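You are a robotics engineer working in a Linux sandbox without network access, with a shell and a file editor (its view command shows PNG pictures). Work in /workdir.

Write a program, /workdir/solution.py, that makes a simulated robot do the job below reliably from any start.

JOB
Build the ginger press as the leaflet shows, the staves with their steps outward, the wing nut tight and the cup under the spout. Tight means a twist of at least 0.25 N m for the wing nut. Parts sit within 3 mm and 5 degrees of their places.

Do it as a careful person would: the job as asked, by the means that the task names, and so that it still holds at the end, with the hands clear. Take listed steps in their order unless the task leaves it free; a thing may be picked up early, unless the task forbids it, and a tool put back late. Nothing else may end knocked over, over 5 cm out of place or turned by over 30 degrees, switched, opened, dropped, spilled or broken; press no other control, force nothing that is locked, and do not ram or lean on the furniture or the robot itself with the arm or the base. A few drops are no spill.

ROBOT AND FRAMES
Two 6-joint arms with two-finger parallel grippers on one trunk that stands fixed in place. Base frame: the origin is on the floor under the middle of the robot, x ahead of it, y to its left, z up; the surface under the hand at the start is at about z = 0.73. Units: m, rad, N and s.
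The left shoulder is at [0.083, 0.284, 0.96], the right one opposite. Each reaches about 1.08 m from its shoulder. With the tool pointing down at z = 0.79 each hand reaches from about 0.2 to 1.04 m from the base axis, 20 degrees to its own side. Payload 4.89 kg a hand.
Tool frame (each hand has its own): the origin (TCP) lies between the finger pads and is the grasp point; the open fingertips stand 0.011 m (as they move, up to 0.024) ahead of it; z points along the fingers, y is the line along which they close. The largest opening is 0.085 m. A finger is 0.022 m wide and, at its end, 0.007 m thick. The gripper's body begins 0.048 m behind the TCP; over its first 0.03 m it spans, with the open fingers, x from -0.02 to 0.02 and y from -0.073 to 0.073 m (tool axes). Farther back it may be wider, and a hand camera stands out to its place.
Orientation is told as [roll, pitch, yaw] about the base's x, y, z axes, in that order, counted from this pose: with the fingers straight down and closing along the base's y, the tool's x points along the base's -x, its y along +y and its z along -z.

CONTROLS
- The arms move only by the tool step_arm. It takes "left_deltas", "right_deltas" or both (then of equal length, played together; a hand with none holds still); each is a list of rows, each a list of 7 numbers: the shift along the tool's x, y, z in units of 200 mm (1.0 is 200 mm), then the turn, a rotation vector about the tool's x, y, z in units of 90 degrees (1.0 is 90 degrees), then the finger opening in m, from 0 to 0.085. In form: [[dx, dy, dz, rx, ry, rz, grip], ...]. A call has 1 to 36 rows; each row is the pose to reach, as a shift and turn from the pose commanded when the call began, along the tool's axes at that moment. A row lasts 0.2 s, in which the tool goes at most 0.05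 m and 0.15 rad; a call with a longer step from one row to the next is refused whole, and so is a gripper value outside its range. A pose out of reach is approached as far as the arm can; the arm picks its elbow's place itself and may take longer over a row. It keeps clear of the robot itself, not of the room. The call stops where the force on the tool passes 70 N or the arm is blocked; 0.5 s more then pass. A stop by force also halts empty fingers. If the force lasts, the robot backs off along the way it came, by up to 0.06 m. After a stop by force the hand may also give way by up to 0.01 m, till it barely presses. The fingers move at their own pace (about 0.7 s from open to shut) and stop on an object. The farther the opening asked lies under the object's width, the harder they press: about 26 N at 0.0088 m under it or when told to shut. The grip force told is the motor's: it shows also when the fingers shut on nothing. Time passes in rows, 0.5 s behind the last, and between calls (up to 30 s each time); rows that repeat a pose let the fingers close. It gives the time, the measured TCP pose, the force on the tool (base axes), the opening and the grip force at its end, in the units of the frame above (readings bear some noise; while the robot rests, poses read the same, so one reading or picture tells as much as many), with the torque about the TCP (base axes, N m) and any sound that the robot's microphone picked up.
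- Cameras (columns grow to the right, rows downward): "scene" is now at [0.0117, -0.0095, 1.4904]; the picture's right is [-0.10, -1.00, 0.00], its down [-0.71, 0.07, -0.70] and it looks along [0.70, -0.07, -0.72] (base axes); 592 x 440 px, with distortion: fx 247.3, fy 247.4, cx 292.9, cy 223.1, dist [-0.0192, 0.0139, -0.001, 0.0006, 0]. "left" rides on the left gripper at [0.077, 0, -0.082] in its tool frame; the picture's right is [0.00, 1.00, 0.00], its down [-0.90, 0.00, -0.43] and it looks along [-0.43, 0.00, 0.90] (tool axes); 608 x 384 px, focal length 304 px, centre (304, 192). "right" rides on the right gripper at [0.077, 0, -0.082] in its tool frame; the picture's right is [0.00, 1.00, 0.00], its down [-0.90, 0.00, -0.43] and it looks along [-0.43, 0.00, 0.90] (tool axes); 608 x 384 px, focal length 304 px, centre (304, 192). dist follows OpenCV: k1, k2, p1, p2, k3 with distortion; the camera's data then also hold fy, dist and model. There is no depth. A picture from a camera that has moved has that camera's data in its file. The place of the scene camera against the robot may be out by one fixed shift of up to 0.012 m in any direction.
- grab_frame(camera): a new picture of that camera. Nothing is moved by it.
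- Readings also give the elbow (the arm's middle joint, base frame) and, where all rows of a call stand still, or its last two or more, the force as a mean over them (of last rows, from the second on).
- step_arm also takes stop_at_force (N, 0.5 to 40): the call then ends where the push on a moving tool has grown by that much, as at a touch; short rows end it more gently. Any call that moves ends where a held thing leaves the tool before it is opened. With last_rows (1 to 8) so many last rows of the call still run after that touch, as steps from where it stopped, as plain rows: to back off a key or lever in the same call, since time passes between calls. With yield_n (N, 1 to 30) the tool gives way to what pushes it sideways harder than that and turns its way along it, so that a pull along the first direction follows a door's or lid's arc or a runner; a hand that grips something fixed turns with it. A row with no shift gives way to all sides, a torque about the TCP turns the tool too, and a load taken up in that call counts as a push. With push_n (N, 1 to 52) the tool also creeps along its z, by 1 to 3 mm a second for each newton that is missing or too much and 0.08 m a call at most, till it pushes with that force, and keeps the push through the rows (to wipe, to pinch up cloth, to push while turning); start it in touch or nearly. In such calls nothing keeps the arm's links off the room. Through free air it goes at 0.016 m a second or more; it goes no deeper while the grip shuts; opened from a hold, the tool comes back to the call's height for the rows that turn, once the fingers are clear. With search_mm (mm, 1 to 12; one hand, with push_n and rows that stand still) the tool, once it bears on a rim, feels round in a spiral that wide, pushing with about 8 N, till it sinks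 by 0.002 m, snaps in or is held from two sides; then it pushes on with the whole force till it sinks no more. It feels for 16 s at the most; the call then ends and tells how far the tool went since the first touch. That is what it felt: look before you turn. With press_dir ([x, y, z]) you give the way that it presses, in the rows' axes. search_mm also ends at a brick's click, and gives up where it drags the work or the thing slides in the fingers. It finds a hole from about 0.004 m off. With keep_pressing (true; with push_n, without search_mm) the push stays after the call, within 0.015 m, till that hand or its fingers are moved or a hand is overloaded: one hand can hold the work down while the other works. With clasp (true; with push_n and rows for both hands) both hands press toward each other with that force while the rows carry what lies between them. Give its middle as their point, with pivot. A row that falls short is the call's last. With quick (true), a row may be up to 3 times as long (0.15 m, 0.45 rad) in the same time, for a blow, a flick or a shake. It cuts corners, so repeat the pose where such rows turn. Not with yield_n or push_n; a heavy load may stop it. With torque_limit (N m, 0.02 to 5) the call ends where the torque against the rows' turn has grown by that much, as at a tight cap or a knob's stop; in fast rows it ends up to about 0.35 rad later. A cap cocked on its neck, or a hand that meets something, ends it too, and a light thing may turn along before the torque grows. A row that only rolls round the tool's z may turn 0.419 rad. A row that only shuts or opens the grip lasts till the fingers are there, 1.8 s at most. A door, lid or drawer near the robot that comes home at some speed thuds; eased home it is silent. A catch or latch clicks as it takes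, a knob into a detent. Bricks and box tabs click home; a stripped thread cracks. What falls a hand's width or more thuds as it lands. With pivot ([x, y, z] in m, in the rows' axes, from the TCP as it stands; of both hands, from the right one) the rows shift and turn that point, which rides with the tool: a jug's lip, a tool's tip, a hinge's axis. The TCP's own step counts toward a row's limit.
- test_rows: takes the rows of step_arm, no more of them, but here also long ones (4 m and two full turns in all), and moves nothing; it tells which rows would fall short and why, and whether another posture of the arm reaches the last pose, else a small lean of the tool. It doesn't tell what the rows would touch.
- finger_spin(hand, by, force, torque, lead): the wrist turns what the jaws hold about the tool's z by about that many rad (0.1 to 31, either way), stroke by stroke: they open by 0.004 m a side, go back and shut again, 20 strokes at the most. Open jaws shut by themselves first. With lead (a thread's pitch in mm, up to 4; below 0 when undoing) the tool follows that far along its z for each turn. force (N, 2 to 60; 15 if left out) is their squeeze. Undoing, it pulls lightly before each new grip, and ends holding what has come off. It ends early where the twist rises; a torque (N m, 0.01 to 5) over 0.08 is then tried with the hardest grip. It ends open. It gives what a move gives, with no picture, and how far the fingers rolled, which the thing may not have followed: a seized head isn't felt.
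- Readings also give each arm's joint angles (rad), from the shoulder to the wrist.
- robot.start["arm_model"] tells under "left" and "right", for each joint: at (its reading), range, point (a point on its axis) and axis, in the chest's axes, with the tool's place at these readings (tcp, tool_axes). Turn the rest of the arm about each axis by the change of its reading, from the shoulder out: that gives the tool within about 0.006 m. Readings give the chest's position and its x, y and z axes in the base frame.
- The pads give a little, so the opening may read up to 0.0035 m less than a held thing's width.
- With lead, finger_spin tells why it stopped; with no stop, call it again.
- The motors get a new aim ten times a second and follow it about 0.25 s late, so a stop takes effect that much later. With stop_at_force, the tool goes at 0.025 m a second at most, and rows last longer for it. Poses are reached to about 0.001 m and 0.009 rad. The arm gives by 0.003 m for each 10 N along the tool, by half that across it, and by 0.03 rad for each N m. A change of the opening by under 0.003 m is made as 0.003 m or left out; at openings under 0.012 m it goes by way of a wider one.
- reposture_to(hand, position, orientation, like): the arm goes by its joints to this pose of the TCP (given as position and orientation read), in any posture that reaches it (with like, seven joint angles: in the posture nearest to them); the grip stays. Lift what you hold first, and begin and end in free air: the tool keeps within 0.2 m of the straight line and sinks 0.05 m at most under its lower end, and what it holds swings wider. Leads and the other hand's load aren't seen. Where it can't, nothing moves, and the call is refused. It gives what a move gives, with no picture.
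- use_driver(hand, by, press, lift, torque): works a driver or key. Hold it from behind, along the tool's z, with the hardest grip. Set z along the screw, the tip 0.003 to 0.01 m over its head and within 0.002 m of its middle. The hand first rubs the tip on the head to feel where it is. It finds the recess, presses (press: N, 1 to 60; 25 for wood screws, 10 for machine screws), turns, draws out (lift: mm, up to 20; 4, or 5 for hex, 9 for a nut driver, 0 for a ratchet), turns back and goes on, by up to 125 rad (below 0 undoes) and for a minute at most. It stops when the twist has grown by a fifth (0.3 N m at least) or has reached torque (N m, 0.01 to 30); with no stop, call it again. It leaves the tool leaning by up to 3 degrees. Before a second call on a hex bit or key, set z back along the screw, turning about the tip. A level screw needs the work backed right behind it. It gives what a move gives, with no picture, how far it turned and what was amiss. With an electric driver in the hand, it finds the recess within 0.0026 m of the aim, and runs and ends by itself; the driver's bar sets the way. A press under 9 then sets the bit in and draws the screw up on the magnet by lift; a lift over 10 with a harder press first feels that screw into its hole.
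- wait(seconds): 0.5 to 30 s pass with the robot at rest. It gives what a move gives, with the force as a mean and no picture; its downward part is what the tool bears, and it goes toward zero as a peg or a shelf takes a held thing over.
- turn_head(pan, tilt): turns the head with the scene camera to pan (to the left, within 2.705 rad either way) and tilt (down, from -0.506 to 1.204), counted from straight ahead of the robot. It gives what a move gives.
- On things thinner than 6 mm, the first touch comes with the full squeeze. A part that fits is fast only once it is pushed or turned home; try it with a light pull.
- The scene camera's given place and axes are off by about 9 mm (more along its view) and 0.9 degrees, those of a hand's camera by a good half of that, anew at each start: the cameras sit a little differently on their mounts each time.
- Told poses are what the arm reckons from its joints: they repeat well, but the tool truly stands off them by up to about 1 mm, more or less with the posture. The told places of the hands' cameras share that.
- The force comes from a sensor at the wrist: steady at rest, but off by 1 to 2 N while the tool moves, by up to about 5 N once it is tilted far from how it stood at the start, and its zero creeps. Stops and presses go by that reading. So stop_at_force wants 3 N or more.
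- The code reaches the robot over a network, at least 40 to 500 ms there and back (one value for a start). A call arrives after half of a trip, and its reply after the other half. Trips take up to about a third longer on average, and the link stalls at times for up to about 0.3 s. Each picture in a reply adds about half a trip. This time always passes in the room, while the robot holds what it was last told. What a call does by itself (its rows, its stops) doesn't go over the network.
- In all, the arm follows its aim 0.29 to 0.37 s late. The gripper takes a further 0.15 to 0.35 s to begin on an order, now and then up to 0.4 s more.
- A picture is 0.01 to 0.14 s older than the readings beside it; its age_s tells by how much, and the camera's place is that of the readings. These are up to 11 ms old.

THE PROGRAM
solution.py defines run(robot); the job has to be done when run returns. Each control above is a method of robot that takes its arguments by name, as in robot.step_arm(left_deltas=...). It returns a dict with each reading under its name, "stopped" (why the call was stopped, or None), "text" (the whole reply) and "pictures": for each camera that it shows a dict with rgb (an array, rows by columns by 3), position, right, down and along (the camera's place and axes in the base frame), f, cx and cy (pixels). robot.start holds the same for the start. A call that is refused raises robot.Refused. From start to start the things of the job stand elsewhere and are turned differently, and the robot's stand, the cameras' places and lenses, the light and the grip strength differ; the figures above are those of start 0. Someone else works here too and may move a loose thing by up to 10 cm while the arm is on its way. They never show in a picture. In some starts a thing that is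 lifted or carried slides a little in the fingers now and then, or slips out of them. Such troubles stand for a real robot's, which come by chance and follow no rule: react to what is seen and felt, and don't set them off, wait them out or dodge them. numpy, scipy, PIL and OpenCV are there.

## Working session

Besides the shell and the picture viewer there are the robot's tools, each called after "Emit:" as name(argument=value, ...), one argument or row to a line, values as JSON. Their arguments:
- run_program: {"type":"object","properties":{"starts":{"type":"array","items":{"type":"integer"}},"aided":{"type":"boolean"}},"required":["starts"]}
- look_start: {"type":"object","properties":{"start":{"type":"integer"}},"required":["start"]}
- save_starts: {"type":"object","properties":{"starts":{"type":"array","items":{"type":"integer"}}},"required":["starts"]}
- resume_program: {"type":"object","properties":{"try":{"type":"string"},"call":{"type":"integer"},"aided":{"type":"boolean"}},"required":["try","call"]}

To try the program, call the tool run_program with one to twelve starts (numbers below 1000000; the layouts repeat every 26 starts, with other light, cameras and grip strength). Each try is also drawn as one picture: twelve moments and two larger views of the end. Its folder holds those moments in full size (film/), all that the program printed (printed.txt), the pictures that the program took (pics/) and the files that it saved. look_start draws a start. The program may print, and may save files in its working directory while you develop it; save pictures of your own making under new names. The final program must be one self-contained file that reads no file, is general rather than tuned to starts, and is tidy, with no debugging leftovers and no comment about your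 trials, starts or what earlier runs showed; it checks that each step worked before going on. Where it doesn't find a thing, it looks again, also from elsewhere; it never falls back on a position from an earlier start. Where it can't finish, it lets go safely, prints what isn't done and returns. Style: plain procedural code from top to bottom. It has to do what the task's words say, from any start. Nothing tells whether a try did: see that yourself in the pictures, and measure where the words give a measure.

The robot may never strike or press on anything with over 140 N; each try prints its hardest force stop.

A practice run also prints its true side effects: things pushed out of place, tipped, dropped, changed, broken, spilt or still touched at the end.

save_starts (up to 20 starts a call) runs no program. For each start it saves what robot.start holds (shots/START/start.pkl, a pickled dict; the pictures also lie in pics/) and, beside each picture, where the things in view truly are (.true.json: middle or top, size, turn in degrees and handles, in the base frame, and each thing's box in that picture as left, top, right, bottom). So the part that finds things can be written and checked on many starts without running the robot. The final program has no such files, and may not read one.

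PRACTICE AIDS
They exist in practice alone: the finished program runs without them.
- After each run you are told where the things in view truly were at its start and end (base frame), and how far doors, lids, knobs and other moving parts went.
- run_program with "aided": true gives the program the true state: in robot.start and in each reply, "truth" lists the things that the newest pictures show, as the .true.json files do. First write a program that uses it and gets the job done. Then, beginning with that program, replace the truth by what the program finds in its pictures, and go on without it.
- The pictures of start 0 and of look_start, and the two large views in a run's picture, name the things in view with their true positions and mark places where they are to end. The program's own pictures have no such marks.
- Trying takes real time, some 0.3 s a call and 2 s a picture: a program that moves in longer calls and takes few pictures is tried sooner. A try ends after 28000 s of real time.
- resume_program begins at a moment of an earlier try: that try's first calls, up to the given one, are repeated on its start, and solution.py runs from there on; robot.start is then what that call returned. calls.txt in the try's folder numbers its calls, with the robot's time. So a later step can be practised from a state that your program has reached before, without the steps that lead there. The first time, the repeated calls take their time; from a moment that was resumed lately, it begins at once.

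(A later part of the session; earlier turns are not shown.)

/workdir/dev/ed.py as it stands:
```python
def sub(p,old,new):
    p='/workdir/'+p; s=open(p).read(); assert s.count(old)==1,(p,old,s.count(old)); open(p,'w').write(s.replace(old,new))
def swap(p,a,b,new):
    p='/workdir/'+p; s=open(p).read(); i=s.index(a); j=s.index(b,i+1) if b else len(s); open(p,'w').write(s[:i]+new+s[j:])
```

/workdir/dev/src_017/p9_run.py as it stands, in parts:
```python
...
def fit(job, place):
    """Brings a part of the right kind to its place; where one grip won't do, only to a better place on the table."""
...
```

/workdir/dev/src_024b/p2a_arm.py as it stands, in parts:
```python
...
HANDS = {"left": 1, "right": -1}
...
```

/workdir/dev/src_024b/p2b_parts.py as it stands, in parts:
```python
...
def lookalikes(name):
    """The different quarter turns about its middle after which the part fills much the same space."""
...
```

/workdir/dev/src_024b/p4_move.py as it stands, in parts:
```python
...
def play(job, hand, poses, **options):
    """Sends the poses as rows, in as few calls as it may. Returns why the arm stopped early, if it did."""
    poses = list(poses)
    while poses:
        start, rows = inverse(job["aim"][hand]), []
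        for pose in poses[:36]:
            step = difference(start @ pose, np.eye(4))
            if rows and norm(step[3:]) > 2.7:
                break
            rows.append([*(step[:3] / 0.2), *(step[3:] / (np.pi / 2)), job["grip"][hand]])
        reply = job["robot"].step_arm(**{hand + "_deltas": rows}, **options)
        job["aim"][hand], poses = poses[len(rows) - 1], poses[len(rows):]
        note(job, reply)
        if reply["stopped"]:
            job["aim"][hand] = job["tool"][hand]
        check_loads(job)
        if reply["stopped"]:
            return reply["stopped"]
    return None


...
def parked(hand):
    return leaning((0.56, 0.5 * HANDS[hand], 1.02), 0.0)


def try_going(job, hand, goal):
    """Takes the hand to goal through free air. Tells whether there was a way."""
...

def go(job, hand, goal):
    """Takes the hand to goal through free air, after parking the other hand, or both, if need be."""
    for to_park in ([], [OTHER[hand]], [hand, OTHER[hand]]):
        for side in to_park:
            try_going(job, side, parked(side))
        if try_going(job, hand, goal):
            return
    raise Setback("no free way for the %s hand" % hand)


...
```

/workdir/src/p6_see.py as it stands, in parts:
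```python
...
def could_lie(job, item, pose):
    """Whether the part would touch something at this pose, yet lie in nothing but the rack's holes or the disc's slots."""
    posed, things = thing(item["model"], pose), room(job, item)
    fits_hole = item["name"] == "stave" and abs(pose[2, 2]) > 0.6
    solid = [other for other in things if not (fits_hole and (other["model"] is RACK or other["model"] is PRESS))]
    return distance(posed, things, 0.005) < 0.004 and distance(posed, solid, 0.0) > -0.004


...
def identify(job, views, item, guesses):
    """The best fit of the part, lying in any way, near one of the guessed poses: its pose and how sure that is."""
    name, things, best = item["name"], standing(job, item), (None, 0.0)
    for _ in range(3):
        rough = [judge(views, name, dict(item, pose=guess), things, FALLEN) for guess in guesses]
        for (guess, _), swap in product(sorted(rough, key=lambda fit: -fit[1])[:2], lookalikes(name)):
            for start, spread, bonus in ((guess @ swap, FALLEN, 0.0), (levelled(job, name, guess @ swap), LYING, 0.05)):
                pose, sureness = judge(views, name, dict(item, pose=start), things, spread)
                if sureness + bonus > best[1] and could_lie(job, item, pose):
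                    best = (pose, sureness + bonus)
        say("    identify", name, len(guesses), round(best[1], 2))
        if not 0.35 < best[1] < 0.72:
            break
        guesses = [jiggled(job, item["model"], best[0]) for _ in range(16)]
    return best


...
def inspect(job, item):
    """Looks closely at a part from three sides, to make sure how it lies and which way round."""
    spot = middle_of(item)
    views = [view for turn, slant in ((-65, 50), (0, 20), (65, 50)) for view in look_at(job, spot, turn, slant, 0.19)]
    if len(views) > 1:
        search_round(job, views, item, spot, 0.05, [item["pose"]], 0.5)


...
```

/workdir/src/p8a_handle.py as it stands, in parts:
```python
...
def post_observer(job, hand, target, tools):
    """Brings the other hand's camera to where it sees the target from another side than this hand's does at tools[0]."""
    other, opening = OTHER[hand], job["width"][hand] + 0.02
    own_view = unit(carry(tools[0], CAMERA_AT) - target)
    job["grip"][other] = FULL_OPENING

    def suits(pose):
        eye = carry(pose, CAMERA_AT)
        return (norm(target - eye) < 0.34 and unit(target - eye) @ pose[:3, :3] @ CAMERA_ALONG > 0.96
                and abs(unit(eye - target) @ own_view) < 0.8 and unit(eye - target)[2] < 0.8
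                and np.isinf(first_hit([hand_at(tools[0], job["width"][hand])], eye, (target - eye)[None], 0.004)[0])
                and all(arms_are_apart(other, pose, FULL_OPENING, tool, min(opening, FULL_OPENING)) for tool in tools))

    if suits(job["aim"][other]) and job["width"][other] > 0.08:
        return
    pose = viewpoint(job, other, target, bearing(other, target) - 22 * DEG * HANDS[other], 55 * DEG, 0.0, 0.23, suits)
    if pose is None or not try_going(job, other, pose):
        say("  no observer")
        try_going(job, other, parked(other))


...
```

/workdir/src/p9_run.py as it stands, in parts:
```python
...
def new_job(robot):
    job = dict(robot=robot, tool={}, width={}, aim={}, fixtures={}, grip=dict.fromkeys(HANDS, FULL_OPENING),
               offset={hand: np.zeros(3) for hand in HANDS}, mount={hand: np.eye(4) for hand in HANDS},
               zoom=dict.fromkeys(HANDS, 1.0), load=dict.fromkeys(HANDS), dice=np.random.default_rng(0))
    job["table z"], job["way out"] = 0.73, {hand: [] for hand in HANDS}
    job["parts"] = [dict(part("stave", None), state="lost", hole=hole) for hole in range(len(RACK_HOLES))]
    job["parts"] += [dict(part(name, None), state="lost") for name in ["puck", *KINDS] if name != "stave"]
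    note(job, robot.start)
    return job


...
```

View /workdir/view/a.png

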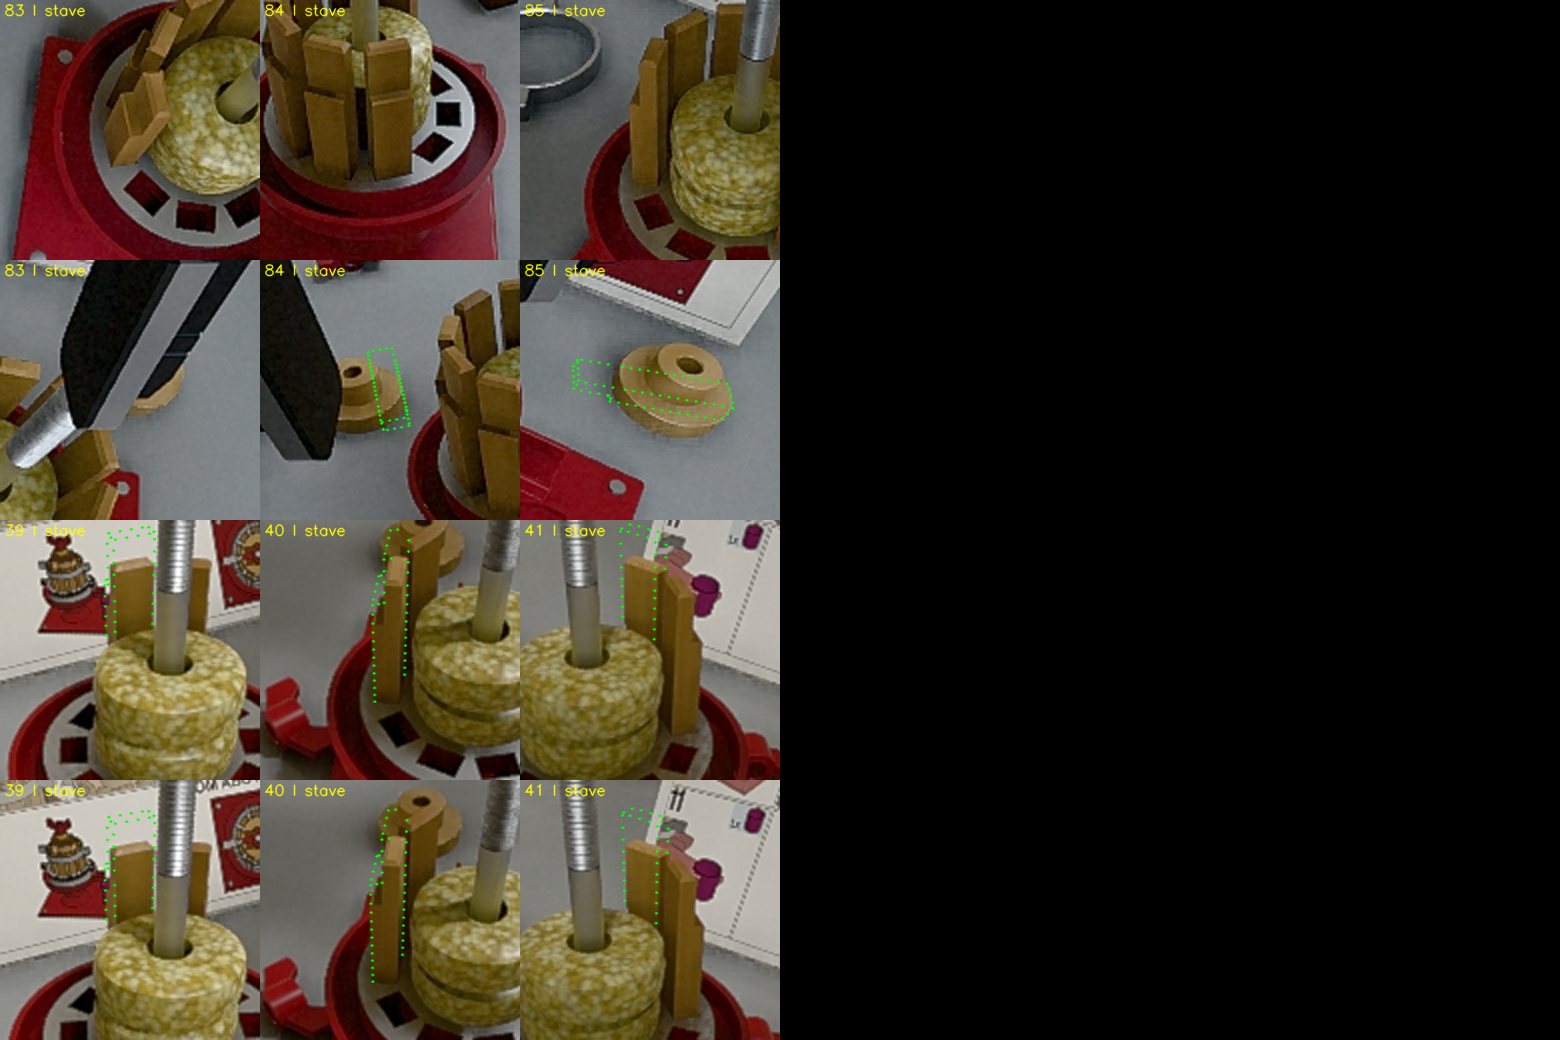

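```bash
cd /workdir && cat > /tmp/e3.py <<'EOF'
exec(open('/workdir/dev/ed.py').read())
sub('src/p6_see.py','''        for (guess, _), swap in product(sorted(rough, key=lambda fit: -fit[1])[:2], lookalikes(name)):''','''        rough.sort(key=lambda fit: -fit[1] - 0.1 * could_lie(job, item, fit[0]))
        for (guess, _), swap in product(rough[:3], lookalikes(name)):''')
sub('src/p6_see.py','[item["pose"]], 0.5)','[item["pose"]], 0.47)')
EOF
python3 /tmp/e3.py; cat dev/mkresume.py dev/build.sh; grep -n -B12 -A3 "  v102 " runs/024_start28/out.txt | cut -c1-160 | grep -v anchor; export OMP_NUM_THREADS=1; dev/build.sh dev/dbg.py; (timeout 500 python3 dev/mock.py 019_start0 0.02 1 > /tmp/m0.txt 2>&1 &); timeout 500 python3 dev/mock.py 019_start7 0.01 2 > /tmp/m1.txt 2>&1; sleep 30; tail -n 8 /tmp/m0.txt /tmp/m1.txt | cut -c1-200
```

```text
import pickle,sys,glob,base64,zlib,numpy as np
d=sorted(glob.glob(f'/workdir/runs/*{sys.argv[1]}'))[-1]; S=[]
with open(d+'/states.pkl','rb') as f:
    while True:
        try: S.append(pickle.load(f))
        except EOFError: break
done=lambda s:sum(p['state']=='fitted' for p in s['parts'])
if sys.argv[2][0]=='v':
    with open(d+'/views.pkl','rb') as f:
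        while True:
            v=pickle.load(f)
            if v['n']==int(sys.argv[2][1:]): break
    s=dict(S[-1],**{k:v[k] for k in ('parts','fixtures','grip')},call=int(sys.argv[3]),aim={})
    for p in s['parts']:
        if p['state']=='held': p['state']='loose'; p['pose']=v['tool'][v['hand']]@p['in hand']; p['pose'][2,3]=s['press'][2,3]-.08
elif sys.argv[2][0]=='c': s=[s for s in S if s['call']==int(sys.argv[2][1:])][-1]
else: s=[s for s in S if done(s)==int(sys.argv[2])][0]
print(d,'call',s['call'],s['place'],s['clock'])
open('/workdir/dev/resume.py','w').write('''

import base64 as _b64, zlib as _zl
def get_bearings(job):
    s=_pk.loads(_zl.decompress(_b64.b64decode(%r)))
    job['robot'].n=s['call']
    job.update(parts=[dict(p,model=KINDS[p['name']]['model']) for p in s['parts']],offset=s['offset'],mount=s['mount'],zoom=s['zoom'],aim=s['aim'],grip=s['grip'])
    set_press(job,s['press']); job['bare spots']=s['bare']; job['room in front']=.25
    for k,m in (('rack',RACK),('leaflet',LEAFLET)): job['fixtures'][k]=thing(m,s['fixtures'][k])
    note(job,job['robot'].start)
'''%base64.b64encode(zlib.compress(pickle.dumps(s))).decode())
#!/bin/bash
# build.sh [extra dev files...]
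cd /workdir; cat src/p*.py "$@" > solution.py; python -m py_compile solution.py && rm -rf __pycache__; wc -l solution.py
235-    v98 l call 366
237-    v99 r call 367
239-  in hand 2 0.36 0.7 [-0.2, 0.6, -0.1] [-0.4, 4.7, 0.1] foot [0.7, 1.1, -5.0] w 10.1
240-    v100 l call 369
242-    v101 r call 370
244-  in hand 2 0.66 0.66 [-0.3, 0.3, 0.1] [0.3, -0.0, 0.2] foot [0.0, -0.3, 0.0] w 10.1
245-INJECT wide hoop [0.8299, 0.0138, 0.9507]
246-SETBACK the wide hoop slipped out of the left hand
247:    v102 r call 375
248-    v103 r call 378
249-    v104 r call 380
250-    identify wide hoop 10 0.35
2495 solution.py
==> /tmp/m0.txt <==
019_start0 103s ['SETBACK there was no room to take the wing nut', 'DONE 624.6'] relays 2 noobs 0 risk  sum 1272 slowest route 4.4

==> /tmp/m1.txt <==
019_start7 389s ['SETBACK there was no room to take the wing nut', 'SETBACK there was no room to take the wing nut', 'SETBACK there was no room to take the wing nut', 'SETBACK there was no room to tak
```

```bash
cd /workdir && cat /tmp/m1.txt | cut -c1-900; cat dev/mock.py | head -70; sed -n 368,376p runs/024_start28/calls.txt | cut -c1-150
```

```text
019_start7 389s ['SETBACK there was no room to take the wing nut', 'SETBACK there was no room to take the wing nut', 'SETBACK there was no room to take the wing nut', 'SETBACK there was no room to take the wing nut', 'SETBACK there was no room to take the wing nut', 'SETBACK there was no room to take the wing nut', 'SETBACK there was no room to take the wing nut', 'SETBACK no free way for the left hand', 'SETBACK no free way for the left hand', 'SETBACK no free way for the left hand', 'SETBACK no free way for the left hand', 'SETBACK no free way for the left hand', 'SETBACK no free way for the left hand', 'SETBACK no free way for the left hand',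 'SETBACK no free way for the left hand', 'SETBACK no free way for the left hand', 'SETBACK no free way for the left hand', 'SETBACK no free way for the left hand', 'SETBACK no free way for the left hand', 'SETBACK no free way for the left hand', 
# kinematic smoke test: python3 dev/mock.py TAG [drop probability] [seed]
exec(open('/workdir/dev/lib.py').read())
src=open('/workdir/dev/dbg.py').read(); exec(src[src.index('def describe'):src.index('def _state')])
tag=sys.argv[1]; PD=float(sys.argv[2]) if len(sys.argv)>2 else 0; rng=np.random.default_rng(int(sys.argv[3]) if len(sys.argv)>3 else 0)
S=states(tag)[0]; LOG=[]
def say(*a): LOG.append(' '.join(str(np.round(x,4).tolist() if isinstance(x,(np.ndarray,float)) else x) for x in a))
class Mock:
    class Refused(Exception): pass
    def __init__(s): s.T={h:S['tool'][h].copy() for h in HANDS}; s.w=dict.fromkeys(HANDS,.085); s.n=0; s.t=0; s.obj=dict.fromkeys(HANDS,0); s.nut=0; s.tq=0; s.low=1; s.start=s.reply()
    def reply(s,stopped=None):
        s.n+=1; r=dict(stopped=stopped,clock=s.t)
        for h in HANDS:
            r.update({h+'_position':s.T[h][:3,3].copy(),h+'_orientation':Rotation.from_matrix(s.T[h][:3,:3]@POINTING_DOWN).as_euler('xyz'),h+'_grip_width':s.w[h],h+'_gripper_force':0,h+'_ft_force':[0,0,0],h+'_mean force':[0,0,0],h+'_torque':[0,0,s.tq]})
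        return r
    def wait(s,seconds): s.t+=seconds; return s.reply()
    def step_arm(s,**k):
        h='left' if 'left_deltas' in k else 'right'; T0=s.T[h]; assert 1<=len(k[h+'_deltas'])<=36
        for row in k[h+'_deltas']:
            T=T0@frame(np.array(row[:3])*.2,np.array(row[3:6])*np.pi/2); d=difference(T,s.T[h]); assert norm(d[:3])<=.05 and norm(d[3:])<=.15,d
            assert posture(h,T)['spare']>0,'reach'
            s.T[h]=T; s.t+=.2; s.w[h]=max(row[6],s.obj[h]); it=J['load'][h]
            if J.get('tag')=='screw' and row[6]<s.obj[h]:
                s.nut-=d[5]; s.tq=max(0,(s.nut-10)*1.4)
                if s.tq>.17 and k.get('torque_limit',1)<.2: return s.reply('torque')
            elif J.get('tag')=='screw': s.tq=0
            if it is not None and 'stop_at_force' not in k and rng.random()<PD/30:
                s.obj[h]=0; s.w[h]=row[6]; return s.reply('the held thing left the tool')
            if it is not None and k.get('stop_at_force') and carry(T@it['in hand'],it['model']['points'])[:,2].min()<J['table z']: return s.reply('force')
        return s.reply()
R=Mock()
_new=new_job
def new_job(r):
    global J; J=_new(r); return J
def get_bearings(job):
    j=job_of(S); job.update(parts=j['parts'],fixtures=j['fixtures']); set_press(job,S['press']); job['bare spots']=S['bare']; job['room in front']=.25
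def take_view(job,hand): return dict(hand=hand)
def anchored(job,view,things): return view
def judge(views,name,item,*a,**k): return item['pose'],.8
def fit_pose(views,item,*a,**k): return item,.8
def take_stock(job,views):
    for it in parts_in(job,'lost'):
        c=middle_of(it); rs=KINDS[it['name']]['rests']
        for k in range(1000):
            it['pose']=flat(*(c[:2]+rng.normal(0,.03+k*.001,2)),job['table z'],rng.uniform(0,6.28))@rs[rng.integers(len(rs)) if it['name']=='stave' or rng.random()<.3 else 0]
            if distance(it,standing(job,it),.1)>.001: break
        it['state']='loose'
def search_round(*a): pass
_take=take
def take(job,step):
    R.obj[step['hand']]=step['width']; _take(job,step)
_rel=release
def release(job,hand,*a,**k):
    R.obj[hand]=0; _rel(job,hand,*a,**k)
_wr=wrench
def wrench(job,yaw,lean,height,q):
    for h in HANDS: R.obj[h]=NUT_GRIPS[q%2][0] if job.get('tag')=='screw' else 0
    return _wr(job,yaw,lean,height,q)
_see=see_nut
def see_nut(job,hand,nut): z,y=_see(job,hand,nut); return (NUT_HOME if R.nut>9 else z),y
_ti=tighten
def tighten(job,nut): _ti(job,nut); job['tag']=''; R.obj=dict.fromkeys(HANDS,0)
if os.environ.get('OLD'): low_waypoints=lambda *a: []
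_go=find_route; TOP=[]; PATHS=[]
def find_route(job,hand,goal):
    t0=time.time(); rows=_go(job,hand,goal)
    if rows and job['load'][hand] is not None: TOP.append((len(rows),'%s%d'%(job['load'][hand]['name'][0],1000*drop_risk(job,[job['aim'][hand]]+rows,job['load'][hand])),time.time()-t0)); PATHS.append([job['aim'][hand][:3,3]]+[(*r[:2,3],underside(r,job['load'][hand])) for r in rows])
    return rows
import io,contextlib
t=time.time()
try:
368 999.8 s step_arm
369 1000.2 s grab_frame
370 1000.8 s grab_frame
371 1003.6 s step_arm
372 1005.7 s step_arm
373 1007.6 s step_arm
374 1009.9 s step_arm
375 1010.3 s grab_frame
376 1015.3 s step_arm
```

```bash
cd /workdir && tail -n 8 dev/mock.py; cat >> dev/mock.py <<'EOF'
open('/tmp/mock_%s.log'%tag,'w').write('\n'.join(LOG))
EOF
sed -i 's/^    if rows and job\[.load.\]\[hand\] is not None: TOP/    if rows is None: say("NOROUTE",hand,job["aim"][hand][:3].round(2),goal[:3].round(2)); pickle.dump((dict(job,robot=None),hand,goal),open("\/tmp\/noroute.pkl","wb"))\n&/' dev/mock.py; export OMP_NUM_THREADS=1; timeout 560 python3 dev/mock.py 019_start7 0.01 2 | cut -c1-100; grep -v "seen\|in hand\|grip\|entry\|rack\|seated" /tmp/mock_019_start7.log | tail -n 90 | cut -c1-220 | head -50
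```

```text
    return rows
import io,contextlib
t=time.time()
try:
    with contextlib.redirect_stdout(io.StringIO()): run(R)
finally:
    open(f'/tmp/mock_{tag}.txt','w').write('\n'.join(LOG))
    print(tag,f'{time.time()-t:.0f}s',[l[:60].replace('SETBACK the ','') for l in LOG if l.split()[0] in('SETBACK','UNFINISHED','DONE','drag')],'relays',sum("('table'" in l for l in LOG),'noobs',sum('no observer' in l for l in LOG),'risk',' '.join(t[1] for t in TOP) if not PD else '','sum',sum(int(t[1][1:]) for t in TOP),'slowest route',round(max(t[2] for t in TOP),1)); pickle.dump((PATHS,S['press']),open(f'/tmp/paths_{tag}.pkl','wb'))
019_start7 376s ['SETBACK there was no room to take the wing nut', 'SETBACK there was no room to tak
NOROUTE left [[-0.5, -0.84, 0.22, 0.95], [-0.87, 0.48, -0.13, 0.03], [0.0, -0.26, -0.97, 0.84]] [[-0.99, -0.16, -0.04, 0.89], [-0.14, 0.96, -0.25, 0.09], [0.08, -0.24, -0.97, 0.95]]
SETBACK no free way for the left hand
NOROUTE left [[-0.5, -0.84, 0.22, 0.95], [-0.87, 0.48, -0.13, 0.03], [0.0, -0.26, -0.97, 0.84]] [[-0.99, -0.16, -0.04, 0.89], [-0.14, 0.96, -0.25, 0.09], [0.08, -0.24, -0.97, 0.95]]
NOROUTE left [[-0.5, -0.84, 0.22, 0.95], [-0.87, 0.48, -0.13, 0.03], [0.0, -0.26, -0.97, 0.84]] [[-0.99, -0.16, -0.04, 0.89], [-0.14, 0.96, -0.25, 0.09], [0.08, -0.24, -0.97, 0.95]]
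NOROUTE left [[-0.5, -0.84, 0.22, 0.95], [-0.87, 0.48, -0.13, 0.03], [0.0, -0.26, -0.97, 0.84]] [[-1.0, 0.0, 0.0, 0.56], [0.0, 1.0, 0.0, 0.5], [0.0, 0.0, -1.0, 1.02]]
NOROUTE left [[-0.5, -0.84, 0.22, 0.95], [-0.87, 0.48, -0.13, 0.03], [0.0, -0.26, -0.97, 0.84]] [[-0.99, -0.16, -0.04, 0.89], [-0.14, 0.96, -0.25, 0.09], [0.08, -0.24, -0.97, 0.95]]
SETBACK no free way for the left hand
NOROUTE left [[-0.5, -0.84, 0.22, 0.95], [-0.87, 0.48, -0.13, 0.03], [0.0, -0.26, -0.97, 0.84]] [[-0.99, -0.16, -0.04, 0.89], [-0.14, 0.96, -0.25, 0.09], [0.08, -0.24, -0.97, 0.95]]
NOROUTE left [[-0.5, -0.84, 0.22, 0.95], [-0.87, 0.48, -0.13, 0.03], [0.0, -0.26, -0.97, 0.84]] [[-0.99, -0.16, -0.04, 0.89], [-0.14, 0.96, -0.25, 0.09], [0.08, -0.24, -0.97, 0.95]]
NOROUTE left [[-0.5, -0.84, 0.22, 0.95], [-0.87, 0.48, -0.13, 0.03], [0.0, -0.26, -0.97, 0.84]] [[-1.0, 0.0, 0.0, 0.56], [0.0, 1.0, 0.0, 0.5], [0.0, 0.0, -1.0, 1.02]]
NOROUTE left [[-0.5, -0.84, 0.22, 0.95], [-0.87, 0.48, -0.13, 0.03], [0.0, -0.26, -0.97, 0.84]] [[-0.99, -0.16, -0.04, 0.89], [-0.14, 0.96, -0.25, 0.09], [0.08, -0.24, -0.97, 0.95]]
SETBACK no free way for the left hand
NOROUTE left [[-0.5, -0.84, 0.22, 0.95], [-0.87, 0.48, -0.13, 0.03], [0.0, -0.26, -0.97, 0.84]] [[-0.99, -0.16, -0.04, 0.89], [-0.14, 0.96, -0.25, 0.09], [0.08, -0.24, -0.97, 0.95]]
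NOROUTE left [[-0.5, -0.84, 0.22, 0.95], [-0.87, 0.48, -0.13, 0.03], [0.0, -0.26, -0.97, 0.84]] [[-0.99, -0.16, -0.04, 0.89], [-0.14, 0.96, -0.25, 0.09], [0.08, -0.24, -0.97, 0.95]]
NOROUTE left [[-0.5, -0.84, 0.22, 0.95], [-0.87, 0.48, -0.13, 0.03], [0.0, -0.26, -0.97, 0.84]] [[-1.0, 0.0, 0.0, 0.56], [0.0, 1.0, 0.0, 0.5], [0.0, 0.0, -1.0, 1.02]]
NOROUTE left [[-0.5, -0.84, 0.22, 0.95], [-0.87, 0.48, -0.13, 0.03], [0.0, -0.26, -0.97, 0.84]] [[-0.99, -0.16, -0.04, 0.89], [-0.14, 0.96, -0.25, 0.09], [0.08, -0.24, -0.97, 0.95]]
SETBACK no free way for the left hand
NOROUTE left [[-0.5, -0.84, 0.22, 0.95], [-0.87, 0.48, -0.13, 0.03], [0.0, -0.26, -0.97, 0.84]] [[-0.99, -0.16, -0.04, 0.89], [-0.14, 0.96, -0.25, 0.09], [0.08, -0.24, -0.97, 0.95]]
NOROUTE left [[-0.5, -0.84, 0.22, 0.95], [-0.87, 0.48, -0.13, 0.03], [0.0, -0.26, -0.97, 0.84]] [[-0.99, -0.16, -0.04, 0.89], [-0.14, 0.96, -0.25, 0.09], [0.08, -0.24, -0.97, 0.95]]
NOROUTE left [[-0.5, -0.84, 0.22, 0.95], [-0.87, 0.48, -0.13, 0.03], [0.0, -0.26, -0.97, 0.84]] [[-1.0, 0.0, 0.0, 0.56], [0.0, 1.0, 0.0, 0.5], [0.0, 0.0, -1.0, 1.02]]
NOROUTE left [[-0.5, -0.84, 0.22, 0.95], [-0.87, 0.48, -0.13, 0.03], [0.0, -0.26, -0.97, 0.84]] [[-0.99, -0.16, -0.04, 0.89], [-0.14, 0.96, -0.25, 0.09], [0.08, -0.24, -0.97, 0.95]]
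SETBACK no free way for the left hand
NOROUTE left [[-0.5, -0.84, 0.22, 0.95], [-0.87, 0.48, -0.13, 0.03], [0.0, -0.26, -0.97, 0.84]] [[-0.99, -0.16, -0.04, 0.89], [-0.14, 0.96, -0.25, 0.09], [0.08, -0.24, -0.97, 0.95]]
NOROUTE left [[-0.5, -0.84, 0.22, 0.95], [-0.87, 0.48, -0.13, 0.03], [0.0, -0.26, -0.97, 0.84]] [[-0.99, -0.16, -0.04, 0.89], [-0.14, 0.96, -0.25, 0.09], [0.08, -0.24, -0.97, 0.95]]
NOROUTE left [[-0.5, -0.84, 0.22, 0.95], [-0.87, 0.48, -0.13, 0.03], [0.0, -0.26, -0.97, 0.84]] [[-1.0, 0.0, 0.0, 0.56], [0.0, 1.0, 0.0, 0.5], [0.0, 0.0, -1.0, 1.02]]
NOROUTE left [[-0.5, -0.84, 0.22, 0.95], [-0.87, 0.48, -0.13, 0.03], [0.0, -0.26, -0.97, 0.84]] [[-0.99, -0.16, -0.04, 0.89], [-0.14, 0.96, -0.25, 0.09], [0.08, -0.24, -0.97, 0.95]]
SETBACK no free way for the left hand
NOROUTE left [[-0.5, -0.84, 0.22, 0.95], [-0.87, 0.48, -0.13, 0.03], [0.0, -0.26, -0.97, 0.84]] [[-0.99, -0.16, -0.04, 0.89], [-0.14, 0.96, -0.25, 0.09], [0.08, -0.24, -0.97, 0.95]]
NOROUTE left [[-0.5, -0.84, 0.22, 0.95], [-0.87, 0.48, -0.13, 0.03], [0.0, -0.26, -0.97, 0.84]] [[-0.99, -0.16, -0.04, 0.89], [-0.14, 0.96, -0.25, 0.09], [0.08, -0.24, -0.97, 0.95]]
NOROUTE left [[-0.5, -0.84, 0.22, 0.95], [-0.87, 0.48, -0.13, 0.03], [0.0, -0.26, -0.97, 0.84]] [[-1.0, 0.0, 0.0, 0.56], [0.0, 1.0, 0.0, 0.5], [0.0, 0.0, -1.0, 1.02]]
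NOROUTE left [[-0.5, -0.84, 0.22, 0.95], [-0.87, 0.48, -0.13, 0.03], [0.0, -0.26, -0.97, 0.84]] [[-0.99, -0.16, -0.04, 0.89], [-0.14, 0.96, -0.25, 0.09], [0.08, -0.24, -0.97, 0.95]]
SETBACK no free way for the left hand
NOROUTE left [[-0.5, -0.84, 0.22, 0.95], [-0.87, 0.48, -0.13, 0.03], [0.0, -0.26, -0.97, 0.84]] [[-0.99, -0.16, -0.04, 0.89], [-0.14, 0.96, -0.25, 0.09], [0.08, -0.24, -0.97, 0.95]]
NOROUTE left [[-0.5, -0.84, 0.22, 0.95], [-0.87, 0.48, -0.13, 0.03], [0.0, -0.26, -0.97, 0.84]] [[-0.99, -0.16, -0.04, 0.89], [-0.14, 0.96, -0.25, 0.09], [0.08, -0.24, -0.97, 0.95]]
NOROUTE left [[-0.5, -0.84, 0.22, 0.95], [-0.87, 0.48, -0.13, 0.03], [0.0, -0.26, -0.97, 0.84]] [[-1.0, 0.0, 0.0, 0.56], [0.0, 1.0, 0.0, 0.5], [0.0, 0.0, -1.0, 1.02]]
NOROUTE left [[-0.5, -0.84, 0.22, 0.95], [-0.87, 0.48, -0.13, 0.03], [0.0, -0.26, -0.97, 0.84]] [[-0.99, -0.16, -0.04, 0.89], [-0.14, 0.96, -0.25, 0.09], [0.08, -0.24, -0.97, 0.95]]
SETBACK no free way for the left hand
NOROUTE left [[-0.5, -0.84, 0.22, 0.95], [-0.87, 0.48, -0.13, 0.03], [0.0, -0.26, -0.97, 0.84]] [[-0.99, -0.16, -0.04, 0.89], [-0.14, 0.96, -0.25, 0.09], [0.08, -0.24, -0.97, 0.95]]
NOROUTE left [[-0.5, -0.84, 0.22, 0.95], [-0.87, 0.48, -0.13, 0.03], [0.0, -0.26, -0.97, 0.84]] [[-0.99, -0.16, -0.04, 0.89], [-0.14, 0.96, -0.25, 0.09], [0.08, -0.24, -0.97, 0.95]]
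NOROUTE left [[-0.5, -0.84, 0.22, 0.95], [-0.87, 0.48, -0.13, 0.03], [0.0, -0.26, -0.97, 0.84]] [[-1.0, 0.0, 0.0, 0.56], [0.0, 1.0, 0.0, 0.5], [0.0, 0.0, -1.0, 1.02]]
NOROUTE left [[-0.5, -0.84, 0.22, 0.95], [-0.87, 0.48, -0.13, 0.03], [0.0, -0.26, -0.97, 0.84]] [[-0.99, -0.16, -0.04, 0.89], [-0.14, 0.96, -0.25, 0.09], [0.08, -0.24, -0.97, 0.95]]
SETBACK no free way for the left hand
NOROUTE left [[-0.5, -0.84, 0.22, 0.95], [-0.87, 0.48, -0.13, 0.03], [0.0, -0.26, -0.97, 0.84]] [[-0.99, -0.16, -0.04, 0.89], [-0.14, 0.96, -0.25, 0.09], [0.08, -0.24, -0.97, 0.95]]
NOROUTE left [[-0.5, -0.84, 0.22, 0.95], [-0.87, 0.48, -0.13, 0.03], [0.0, -0.26, -0.97, 0.84]] [[-0.99, -0.16, -0.04, 0.89], [-0.14, 0.96, -0.25, 0.09], [0.08, -0.24, -0.97, 0.95]]
NOROUTE left [[-0.5, -0.84, 0.22, 0.95], [-0.87, 0.48, -0.13, 0.03], [0.0, -0.26, -0.97, 0.84]] [[-1.0, 0.0, 0.0, 0.56], [0.0, 1.0, 0.0, 0.5], [0.0, 0.0, -1.0, 1.02]]
NOROUTE left [[-0.5, -0.84, 0.22, 0.95], [-0.87, 0.48, -0.13, 0.03], [0.0, -0.26, -0.97, 0.84]] [[-0.99, -0.16, -0.04, 0.89], [-0.14, 0.96, -0.25, 0.09], [0.08, -0.24, -0.97, 0.95]]
SETBACK no free way for the left hand
NOROUTE left [[-0.5, -0.84, 0.22, 0.95], [-0.87, 0.48, -0.13, 0.03], [0.0, -0.26, -0.97, 0.84]] [[-0.99, -0.16, -0.04, 0.89], [-0.14, 0.96, -0.25, 0.09], [0.08, -0.24, -0.97, 0.95]]
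NOROUTE left [[-0.5, -0.84, 0.22, 0.95], [-0.87, 0.48, -0.13, 0.03], [0.0, -0.26, -0.97, 0.84]] [[-0.99, -0.16, -0.04, 0.89], [-0.14, 0.96, -0.25, 0.09], [0.08, -0.24, -0.97, 0.95]]
NOROUTE left [[-0.5, -0.84, 0.22, 0.95], [-0.87, 0.48, -0.13, 0.03], [0.0, -0.26, -0.97, 0.84]] [[-1.0, 0.0, 0.0, 0.56], [0.0, 1.0, 0.0, 0.5], [0.0, 0.0, -1.0, 1.02]]
```

```bash
cd /workdir && cat > /tmp/e4.py <<'EOF'
exec(open('/workdir/dev/ed.py').read())
sub('src/p4_move.py','''        job["aim"][hand], poses = poses[len(rows) - 1], poses[len(rows):]
''','''        job["aim"][hand], poses = poses[len(rows) - 1], poses[len(rows):]
        job["last grip"][hand] = job["grip"][hand]
''')
sub('src/p4_move.py','''def go(job, hand, goal):''','''def park(job, hand):
    """Takes the hand out of the way if it can, with its fingers as they were last set."""
    wanted, job["grip"][hand] = job["grip"][hand], job["last grip"][hand]
    try_going(job, hand, parked(hand))
    job["grip"][hand] = wanted


def go(job, hand, goal):''')
sub('src/p4_move.py','''            try_going(job, side, parked(side))
''','''            park(job, side)
''')
sub('src/p8a_handle.py','''        try_going(job, other, parked(other))''','''        park(job, other)''')
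sub('src/p9_run.py','''    job["table z"], job["way out"] = 0.73, {hand: [] for hand in HANDS}
''','''    job.update({"table z": 0.73, "way out": {hand: [] for hand in HANDS}, "last grip": dict(job["grip"])})
''')
EOF
python3 /tmp/e4.py; sed -i "s/    note(job,job\['robot'\].start)/    job['last grip']=dict(job['grip']); note(job,job['robot'].start)/" dev/mkresume.py; export OMP_NUM_THREADS=1; (timeout 560 python3 dev/mock.py 019_start7 0.01 2 > /tmp/m1.txt 2>&1 &); sed -i "s/        if p\['state'\]=='held': p/        if p['state']=='lost' and 'goal' not in p and len(sys.argv)>4: p['goal']=s['press']@np.array([[0,-1,0,0],[1,0,0,0],[0,0,1,float(sys.argv[4])],[0,0,0,1]])\n&/" dev/mkresume.py; python3 dev/mkresume.py 024_start28 v102 373 0; dev/build.sh dev/dbg.py dev/resume.py; grep -n '"grip"\]\[' src/*.py | cut -c1-140
```

```text
/workdir/runs/024_start28 call 373 wide hoop 964.8
2513 solution.py
src/p4_move.py:30:        shut = job["width"][hand] < job["grip"][hand] + 0.0015
src/p4_move.py:46:            rows.append([*(step[:3] / 0.2), *(step[3:] / (np.pi / 2)), job["grip"][hand]])
src/p4_move.py:49:        job["last grip"][hand] = job["grip"][hand]
src/p4_move.py:74:    job["grip"][hand] = float(np.clip(opening, 0, FULL_OPENING))
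src/p4_move.py:120:    if abs(job["grip"][hand] - job["width"][hand]) > 0.002:
src/p4_move.py:121:        return distance(hand_at(pose, job["grip"][hand]), things, limit)
src/p4_move.py:227:    wanted, job["grip"][hand] = job["grip"][hand], job["last grip"][hand]
src/p4_move.py:229:    job["grip"][hand] = wanted
src/p6_see.py:413:        job["grip"][hand] = FULL_OPENING
src/p6_see.py:449:                job["grip"][hand] = FULL_OPENING
src/p8a_handle.py:55:    job["grip"][hand] = step["opening"]
src/p8a_handle.py:111:    job["grip"][other] = FULL_OPENING
src/p8b_nut.py:111:    job["grip"][hand] = NUT_OPENING
```

Emit:
resume_program(
  try="024_start28",
  call=374,
  aided=true,
)

```text
start 28: the program ran to its end; ended at 2253 s after 445 calls; force stops 0; side effects: none; picture: runs/025_start28/film.png
truly, at the start (base frame, m): stave middle [0.694, 0.313, 0.774], turned 6.0 degrees; stave middle [0.698, 0.271, 0.774], turned 6.0 degrees; stave middle [0.703, 0.229, 0.774], turned 6.0 degrees; stave middle [0.707, 0.188, 0.774], turned 6.0 degrees; stave middle [0.712, 0.146, 0.774], turned 6.0 degrees; stave middle [0.749, 0.319, 0.774], turned 6.0 degrees; stave middle [0.753, 0.277, 0.774], turned 6.0 degrees; stave middle [0.758, 0.235, 0.774], turned 6.0 degrees; stave middle [0.762, 0.194, 0.774], turned 6.0 degrees; stave middle [0.767, 0.152, 0.774], turned 6.0 degrees; wide hoop middle [0.882, 0.107, 0.737], turned -96.0 degrees; narrow hoop middle [0.93, 0.273, 0.737], turned -112.0 degrees; puck of grated ginger middle [1.049, -0.329, 0.74], turned 56.0 degrees; puck of grated ginger middle [0.758, -0.33, 0.74], turned -18.0 degrees; pressing plate middle [0.719, -0.426, 0.744], turned -98.0 degrees; pressing block middle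 [0.902, -0.451, 0.738], turned -76.0 degrees
truly, at the end (base frame, m): stave middle [0.8, -0.033, 0.835], turned 143.0 degrees; stave middle [0.792, -0.055, 0.835], turned 178.0 degrees; stave middle [0.818, -0.091, 0.835], turned -108.0 degrees; stave middle [0.842, -0.091, 0.835], turned -72.0 degrees; stave middle [0.818, -0.019, 0.835], turned 108.0 degrees; stave middle [0.799, -0.077, 0.835], turned -144.0 degrees; wide hoop middle [0.83, -0.055, 0.817], turned 0.0 degrees; narrow hoop middle [0.831, -0.055, 0.862], turned -180.0 degrees; puck of grated ginger middle [0.829, -0.054, 0.82], turned -5.0 degrees; pressing plate middle [0.83, -0.056, 0.864], turned -65.0 degrees; pressing block middle [0.829, -0.055, 0.886], turned 88.0 degrees; thrust ring middle [0.829, -0.056, 0.9], turned -166.0 degrees; juice cup middle [0.829, -0.155, 0.76], turned 23.0 degrees; wing nut middle [0.83, -0.055, 0.921], turned -166.0 degrees; stave holder middle [0.73, 0.232, 0.74], turned -84.0 degrees
Trying again: there was no room to take the wide hoop
Trying again: there was no room to take the wide hoop
Trying again: the wing nut slipped out of the right hand
The press is built.
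```

```bash
cd /workdir; cat /tmp/m1.txt | cut -c1-500; head -75 runs/025_start28/out.txt | grep -v "anchor\|  v[0-9]" | cut -c1-190; python3 dev/audit.py 025
```

```text
019_start7 317s ['SETBACK there was no room to take the wing nut', 'SETBACK there was no room to take the wing nut', 'SETBACK there was no room to take the wing nut', 'SETBACK there was no room to take the wing nut', 'SETBACK there was no room to take the wing nut', 'SETBACK there was no room to take the wing nut', 'SETBACK there was no room to take the wing nut', 'DONE 816.9'] relays 2 noobs 1 risk  sum 885 slowest route 2.9
    identify wide hoop 16 0.79
  search_round wide hoop loose 0.79 ([0.8341, -0.0487, 0.8522], [0.51, 0.26, -0.82], -86)
    identify wide hoop 5 0.65
    identify wide hoop 16 0.65
    identify wide hoop 16 0.65
  search_round wide hoop loose 0.65 ([0.8341, -0.0486, 0.852], [0.51, 0.26, -0.82], -86)
  shove ('right', [0.835, -0.102, 0.918], [-0.5, 0.0, -0.87], [0.078, 0.045], True)
   # 388 step_arm STOP stopped in row 2 (right hand): the held thing left the tool; the commanded pose is now the 
   # 393 step_arm STOP stopped in row 10 (right hand): the force on the tool changed by as much as was asked; the 
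  touch {'push_n': 3.32, 'press_dir': [0.49999999999999994, -0.0, 0.8660254037844387]} [0.3, -0.9, 0.0]
SETBACK there was no room to take the wide hoop
    identify wide hoop 15 0.68
    identify wide hoop 16 0.7
    identify wide hoop 16 0.7
  search_round wide hoop loose 0.7 ([0.8268, -0.0495, 0.8505], [-0.46, -0.23, -0.85], 140)
    identify wide hoop 4 0.83
  search_round wide hoop loose 0.83 ([0.8269, -0.0497, 0.8499], [-0.47, -0.23, -0.85], 140)
  shove ('right', [0.873, -0.085, 0.913], [-0.26, 0.0, -0.97], [-0.023, 0.087], True)
  touch {'push_n': 3.6, 'press_dir': [0.25881904510252074, -0.0, 0.9659258262890682]} [0.3, 0.0, -6.4]
SETBACK there was no room to take the wide hoop
    identify wide hoop 16 0.61
    identify wide hoop 16 0.61
    identify wide hoop 16 0.61
  search_round wide hoop loose 0.61 ([0.8315, -0.0572, 0.8169], [-0.0, 0.01, -1.0], 137)
    identify wide hoop 5 0.6
    identify wide hoop 16 0.6
    identify wide hoop 16 0.6
  search_round wide hoop loose 0.6 ([0.8313, -0.0575, 0.817], [-0.0, -0.01, 1.0], 137)
wide hoop t=1293 call 427 press r c=1.19 w=9.0 at [63, 0, 6] lean 15/15 up1 sp 108/115 roll 112/-97 op 27.0 drop 2.0 rel 27.0
  seen wide hoop 0.48 [-0.7, -0.5, 0.0] [0.0, 0.0, 0.4]
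  grip 9.0 10.1 35.6 [-1.3, 0.2, 0.5] [0.2, 0.1, -0.2]
  in hand 2 0.8 0.8 [0.9, 0.5, -0.2] [-0.3, 0.2, -0.3] foot [0.4, 0.9, 0.7] w 10.1
  in hand 2 0.85 0.85 [0.1, -0.5, -0.8] [0.2, -0.2, 0.3] foot [-0.3, -0.2, 0.5] w 10.1
  entry [0.0, 0.0, 0.0] off [0.0, 0.1, 37.0] False [-0.4, -0.3, -0.6]
  down 1.5 False [-0.8, -0.5, -0.7]
  seated 2 [0.62, 0.58, 0.58] [0.0, 0.2, 0.3] [0.3, 0.2, -0.0]
narrow hoop t=1383 call 455 press l c=1.50 w=9.0 at [58, 0, 9] lean 0/0 up0 sp 100/33 roll 156/109 op 27.0 drop 1.5 rel 27.0
  seen narrow hoop 0.83 [0.5, 0.7, -0.3] [-0.0, -0.0, -0.6]
  grip 9.0 10.1 35.5 [0.2, -0.3, 0.6] [0.4, -0.5, -0.4]
025_start28 ['puck dr2.5 dz0.0 yaw0 tilt0']
```

```bash
cd /workdir && grep -n -A3 "^def tilt_of\|^def yaw_of" src/p1_geom.py; grep -n -i "flip\|upside" src/*.py | head; grep -h "search_round \(puck\|block\|washer\|wide\|narrow\).* loose" runs/02[1-5]_start*/out.txt | grep -c ", -[01]\.[0-9]*\], -\?[0-9]*)$"; sed -n '75,$p' runs/025_start28/out.txt | grep -A22 "SETBACK the wing" | grep -v "anchor\|  v[0-9]" | cut -c1-190
```

```text
61:def yaw_of(pose):
62-    return np.arctan2(pose[1, 0], pose[0, 0])
63-
64-
65:def tilt_of(pose):
66-    return np.arccos(np.clip(pose[2, 2], -1, 1))
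67-
68-
8
SETBACK the wing nut slipped out of the right hand
    identify wing nut 2 0.82
  search_round wing nut loose 0.82 ([0.6929, -0.0695, 0.7425], [0.21, 0.98, -0.01], -73)
wing nut t=1655 call 569 ('table', [0.718, 0.075, 0.742]) l c=2.31 w=22.0 at [0, 0, 11] lean 12/0 up0 sp 169/179 roll -47/18 op 40.0 drop 0.0 rel 40.0
  seen wing nut 0.82 [0.2, -0.0, 0.1] [-0.0, -0.0, -0.2]
  grip 22.0 19.9 33.3 [0.3, -0.8, 0.2] [-0.1, 0.4, -1.5]
  in hand 1 0.8 0.8 [-0.4, -1.4, -1.4] [-0.1, -0.2, -0.2] foot [0.4, -1.4, 1.4] w 19.9
   # 582 step_arm STOP stopped in row 10 (left hand): the force on the tool changed by as much as was asked; the  
  lowered -0.1
wing nut t=1699 call 585 ('table', [0.718, -0.26, 0.73]) r c=4.43 w=57.4 at [0, 0, 19] lean 30/60 up1 sp 183/257 roll 69/-58 op 75.4 drop 0.0 rel 75.4
  seen wing nut 0.83 [0.1, -0.4, -0.0] [0.0, 0.0, -0.3]
  grip 57.4 58.1 36.0 [-0.9, -1.5, 0.3] [-0.8, -0.1, -0.2]
  in hand 1 0.73 0.73 [-0.5, 0.1, -2.2] [-0.4, -0.6, 0.1] foot [0.1, -2.3, 0.6] w 58.1
   # 599 step_arm STOP stopped in row 8 (right hand): the force on the tool changed by as much as was asked; the  
  lowered 2.4
```

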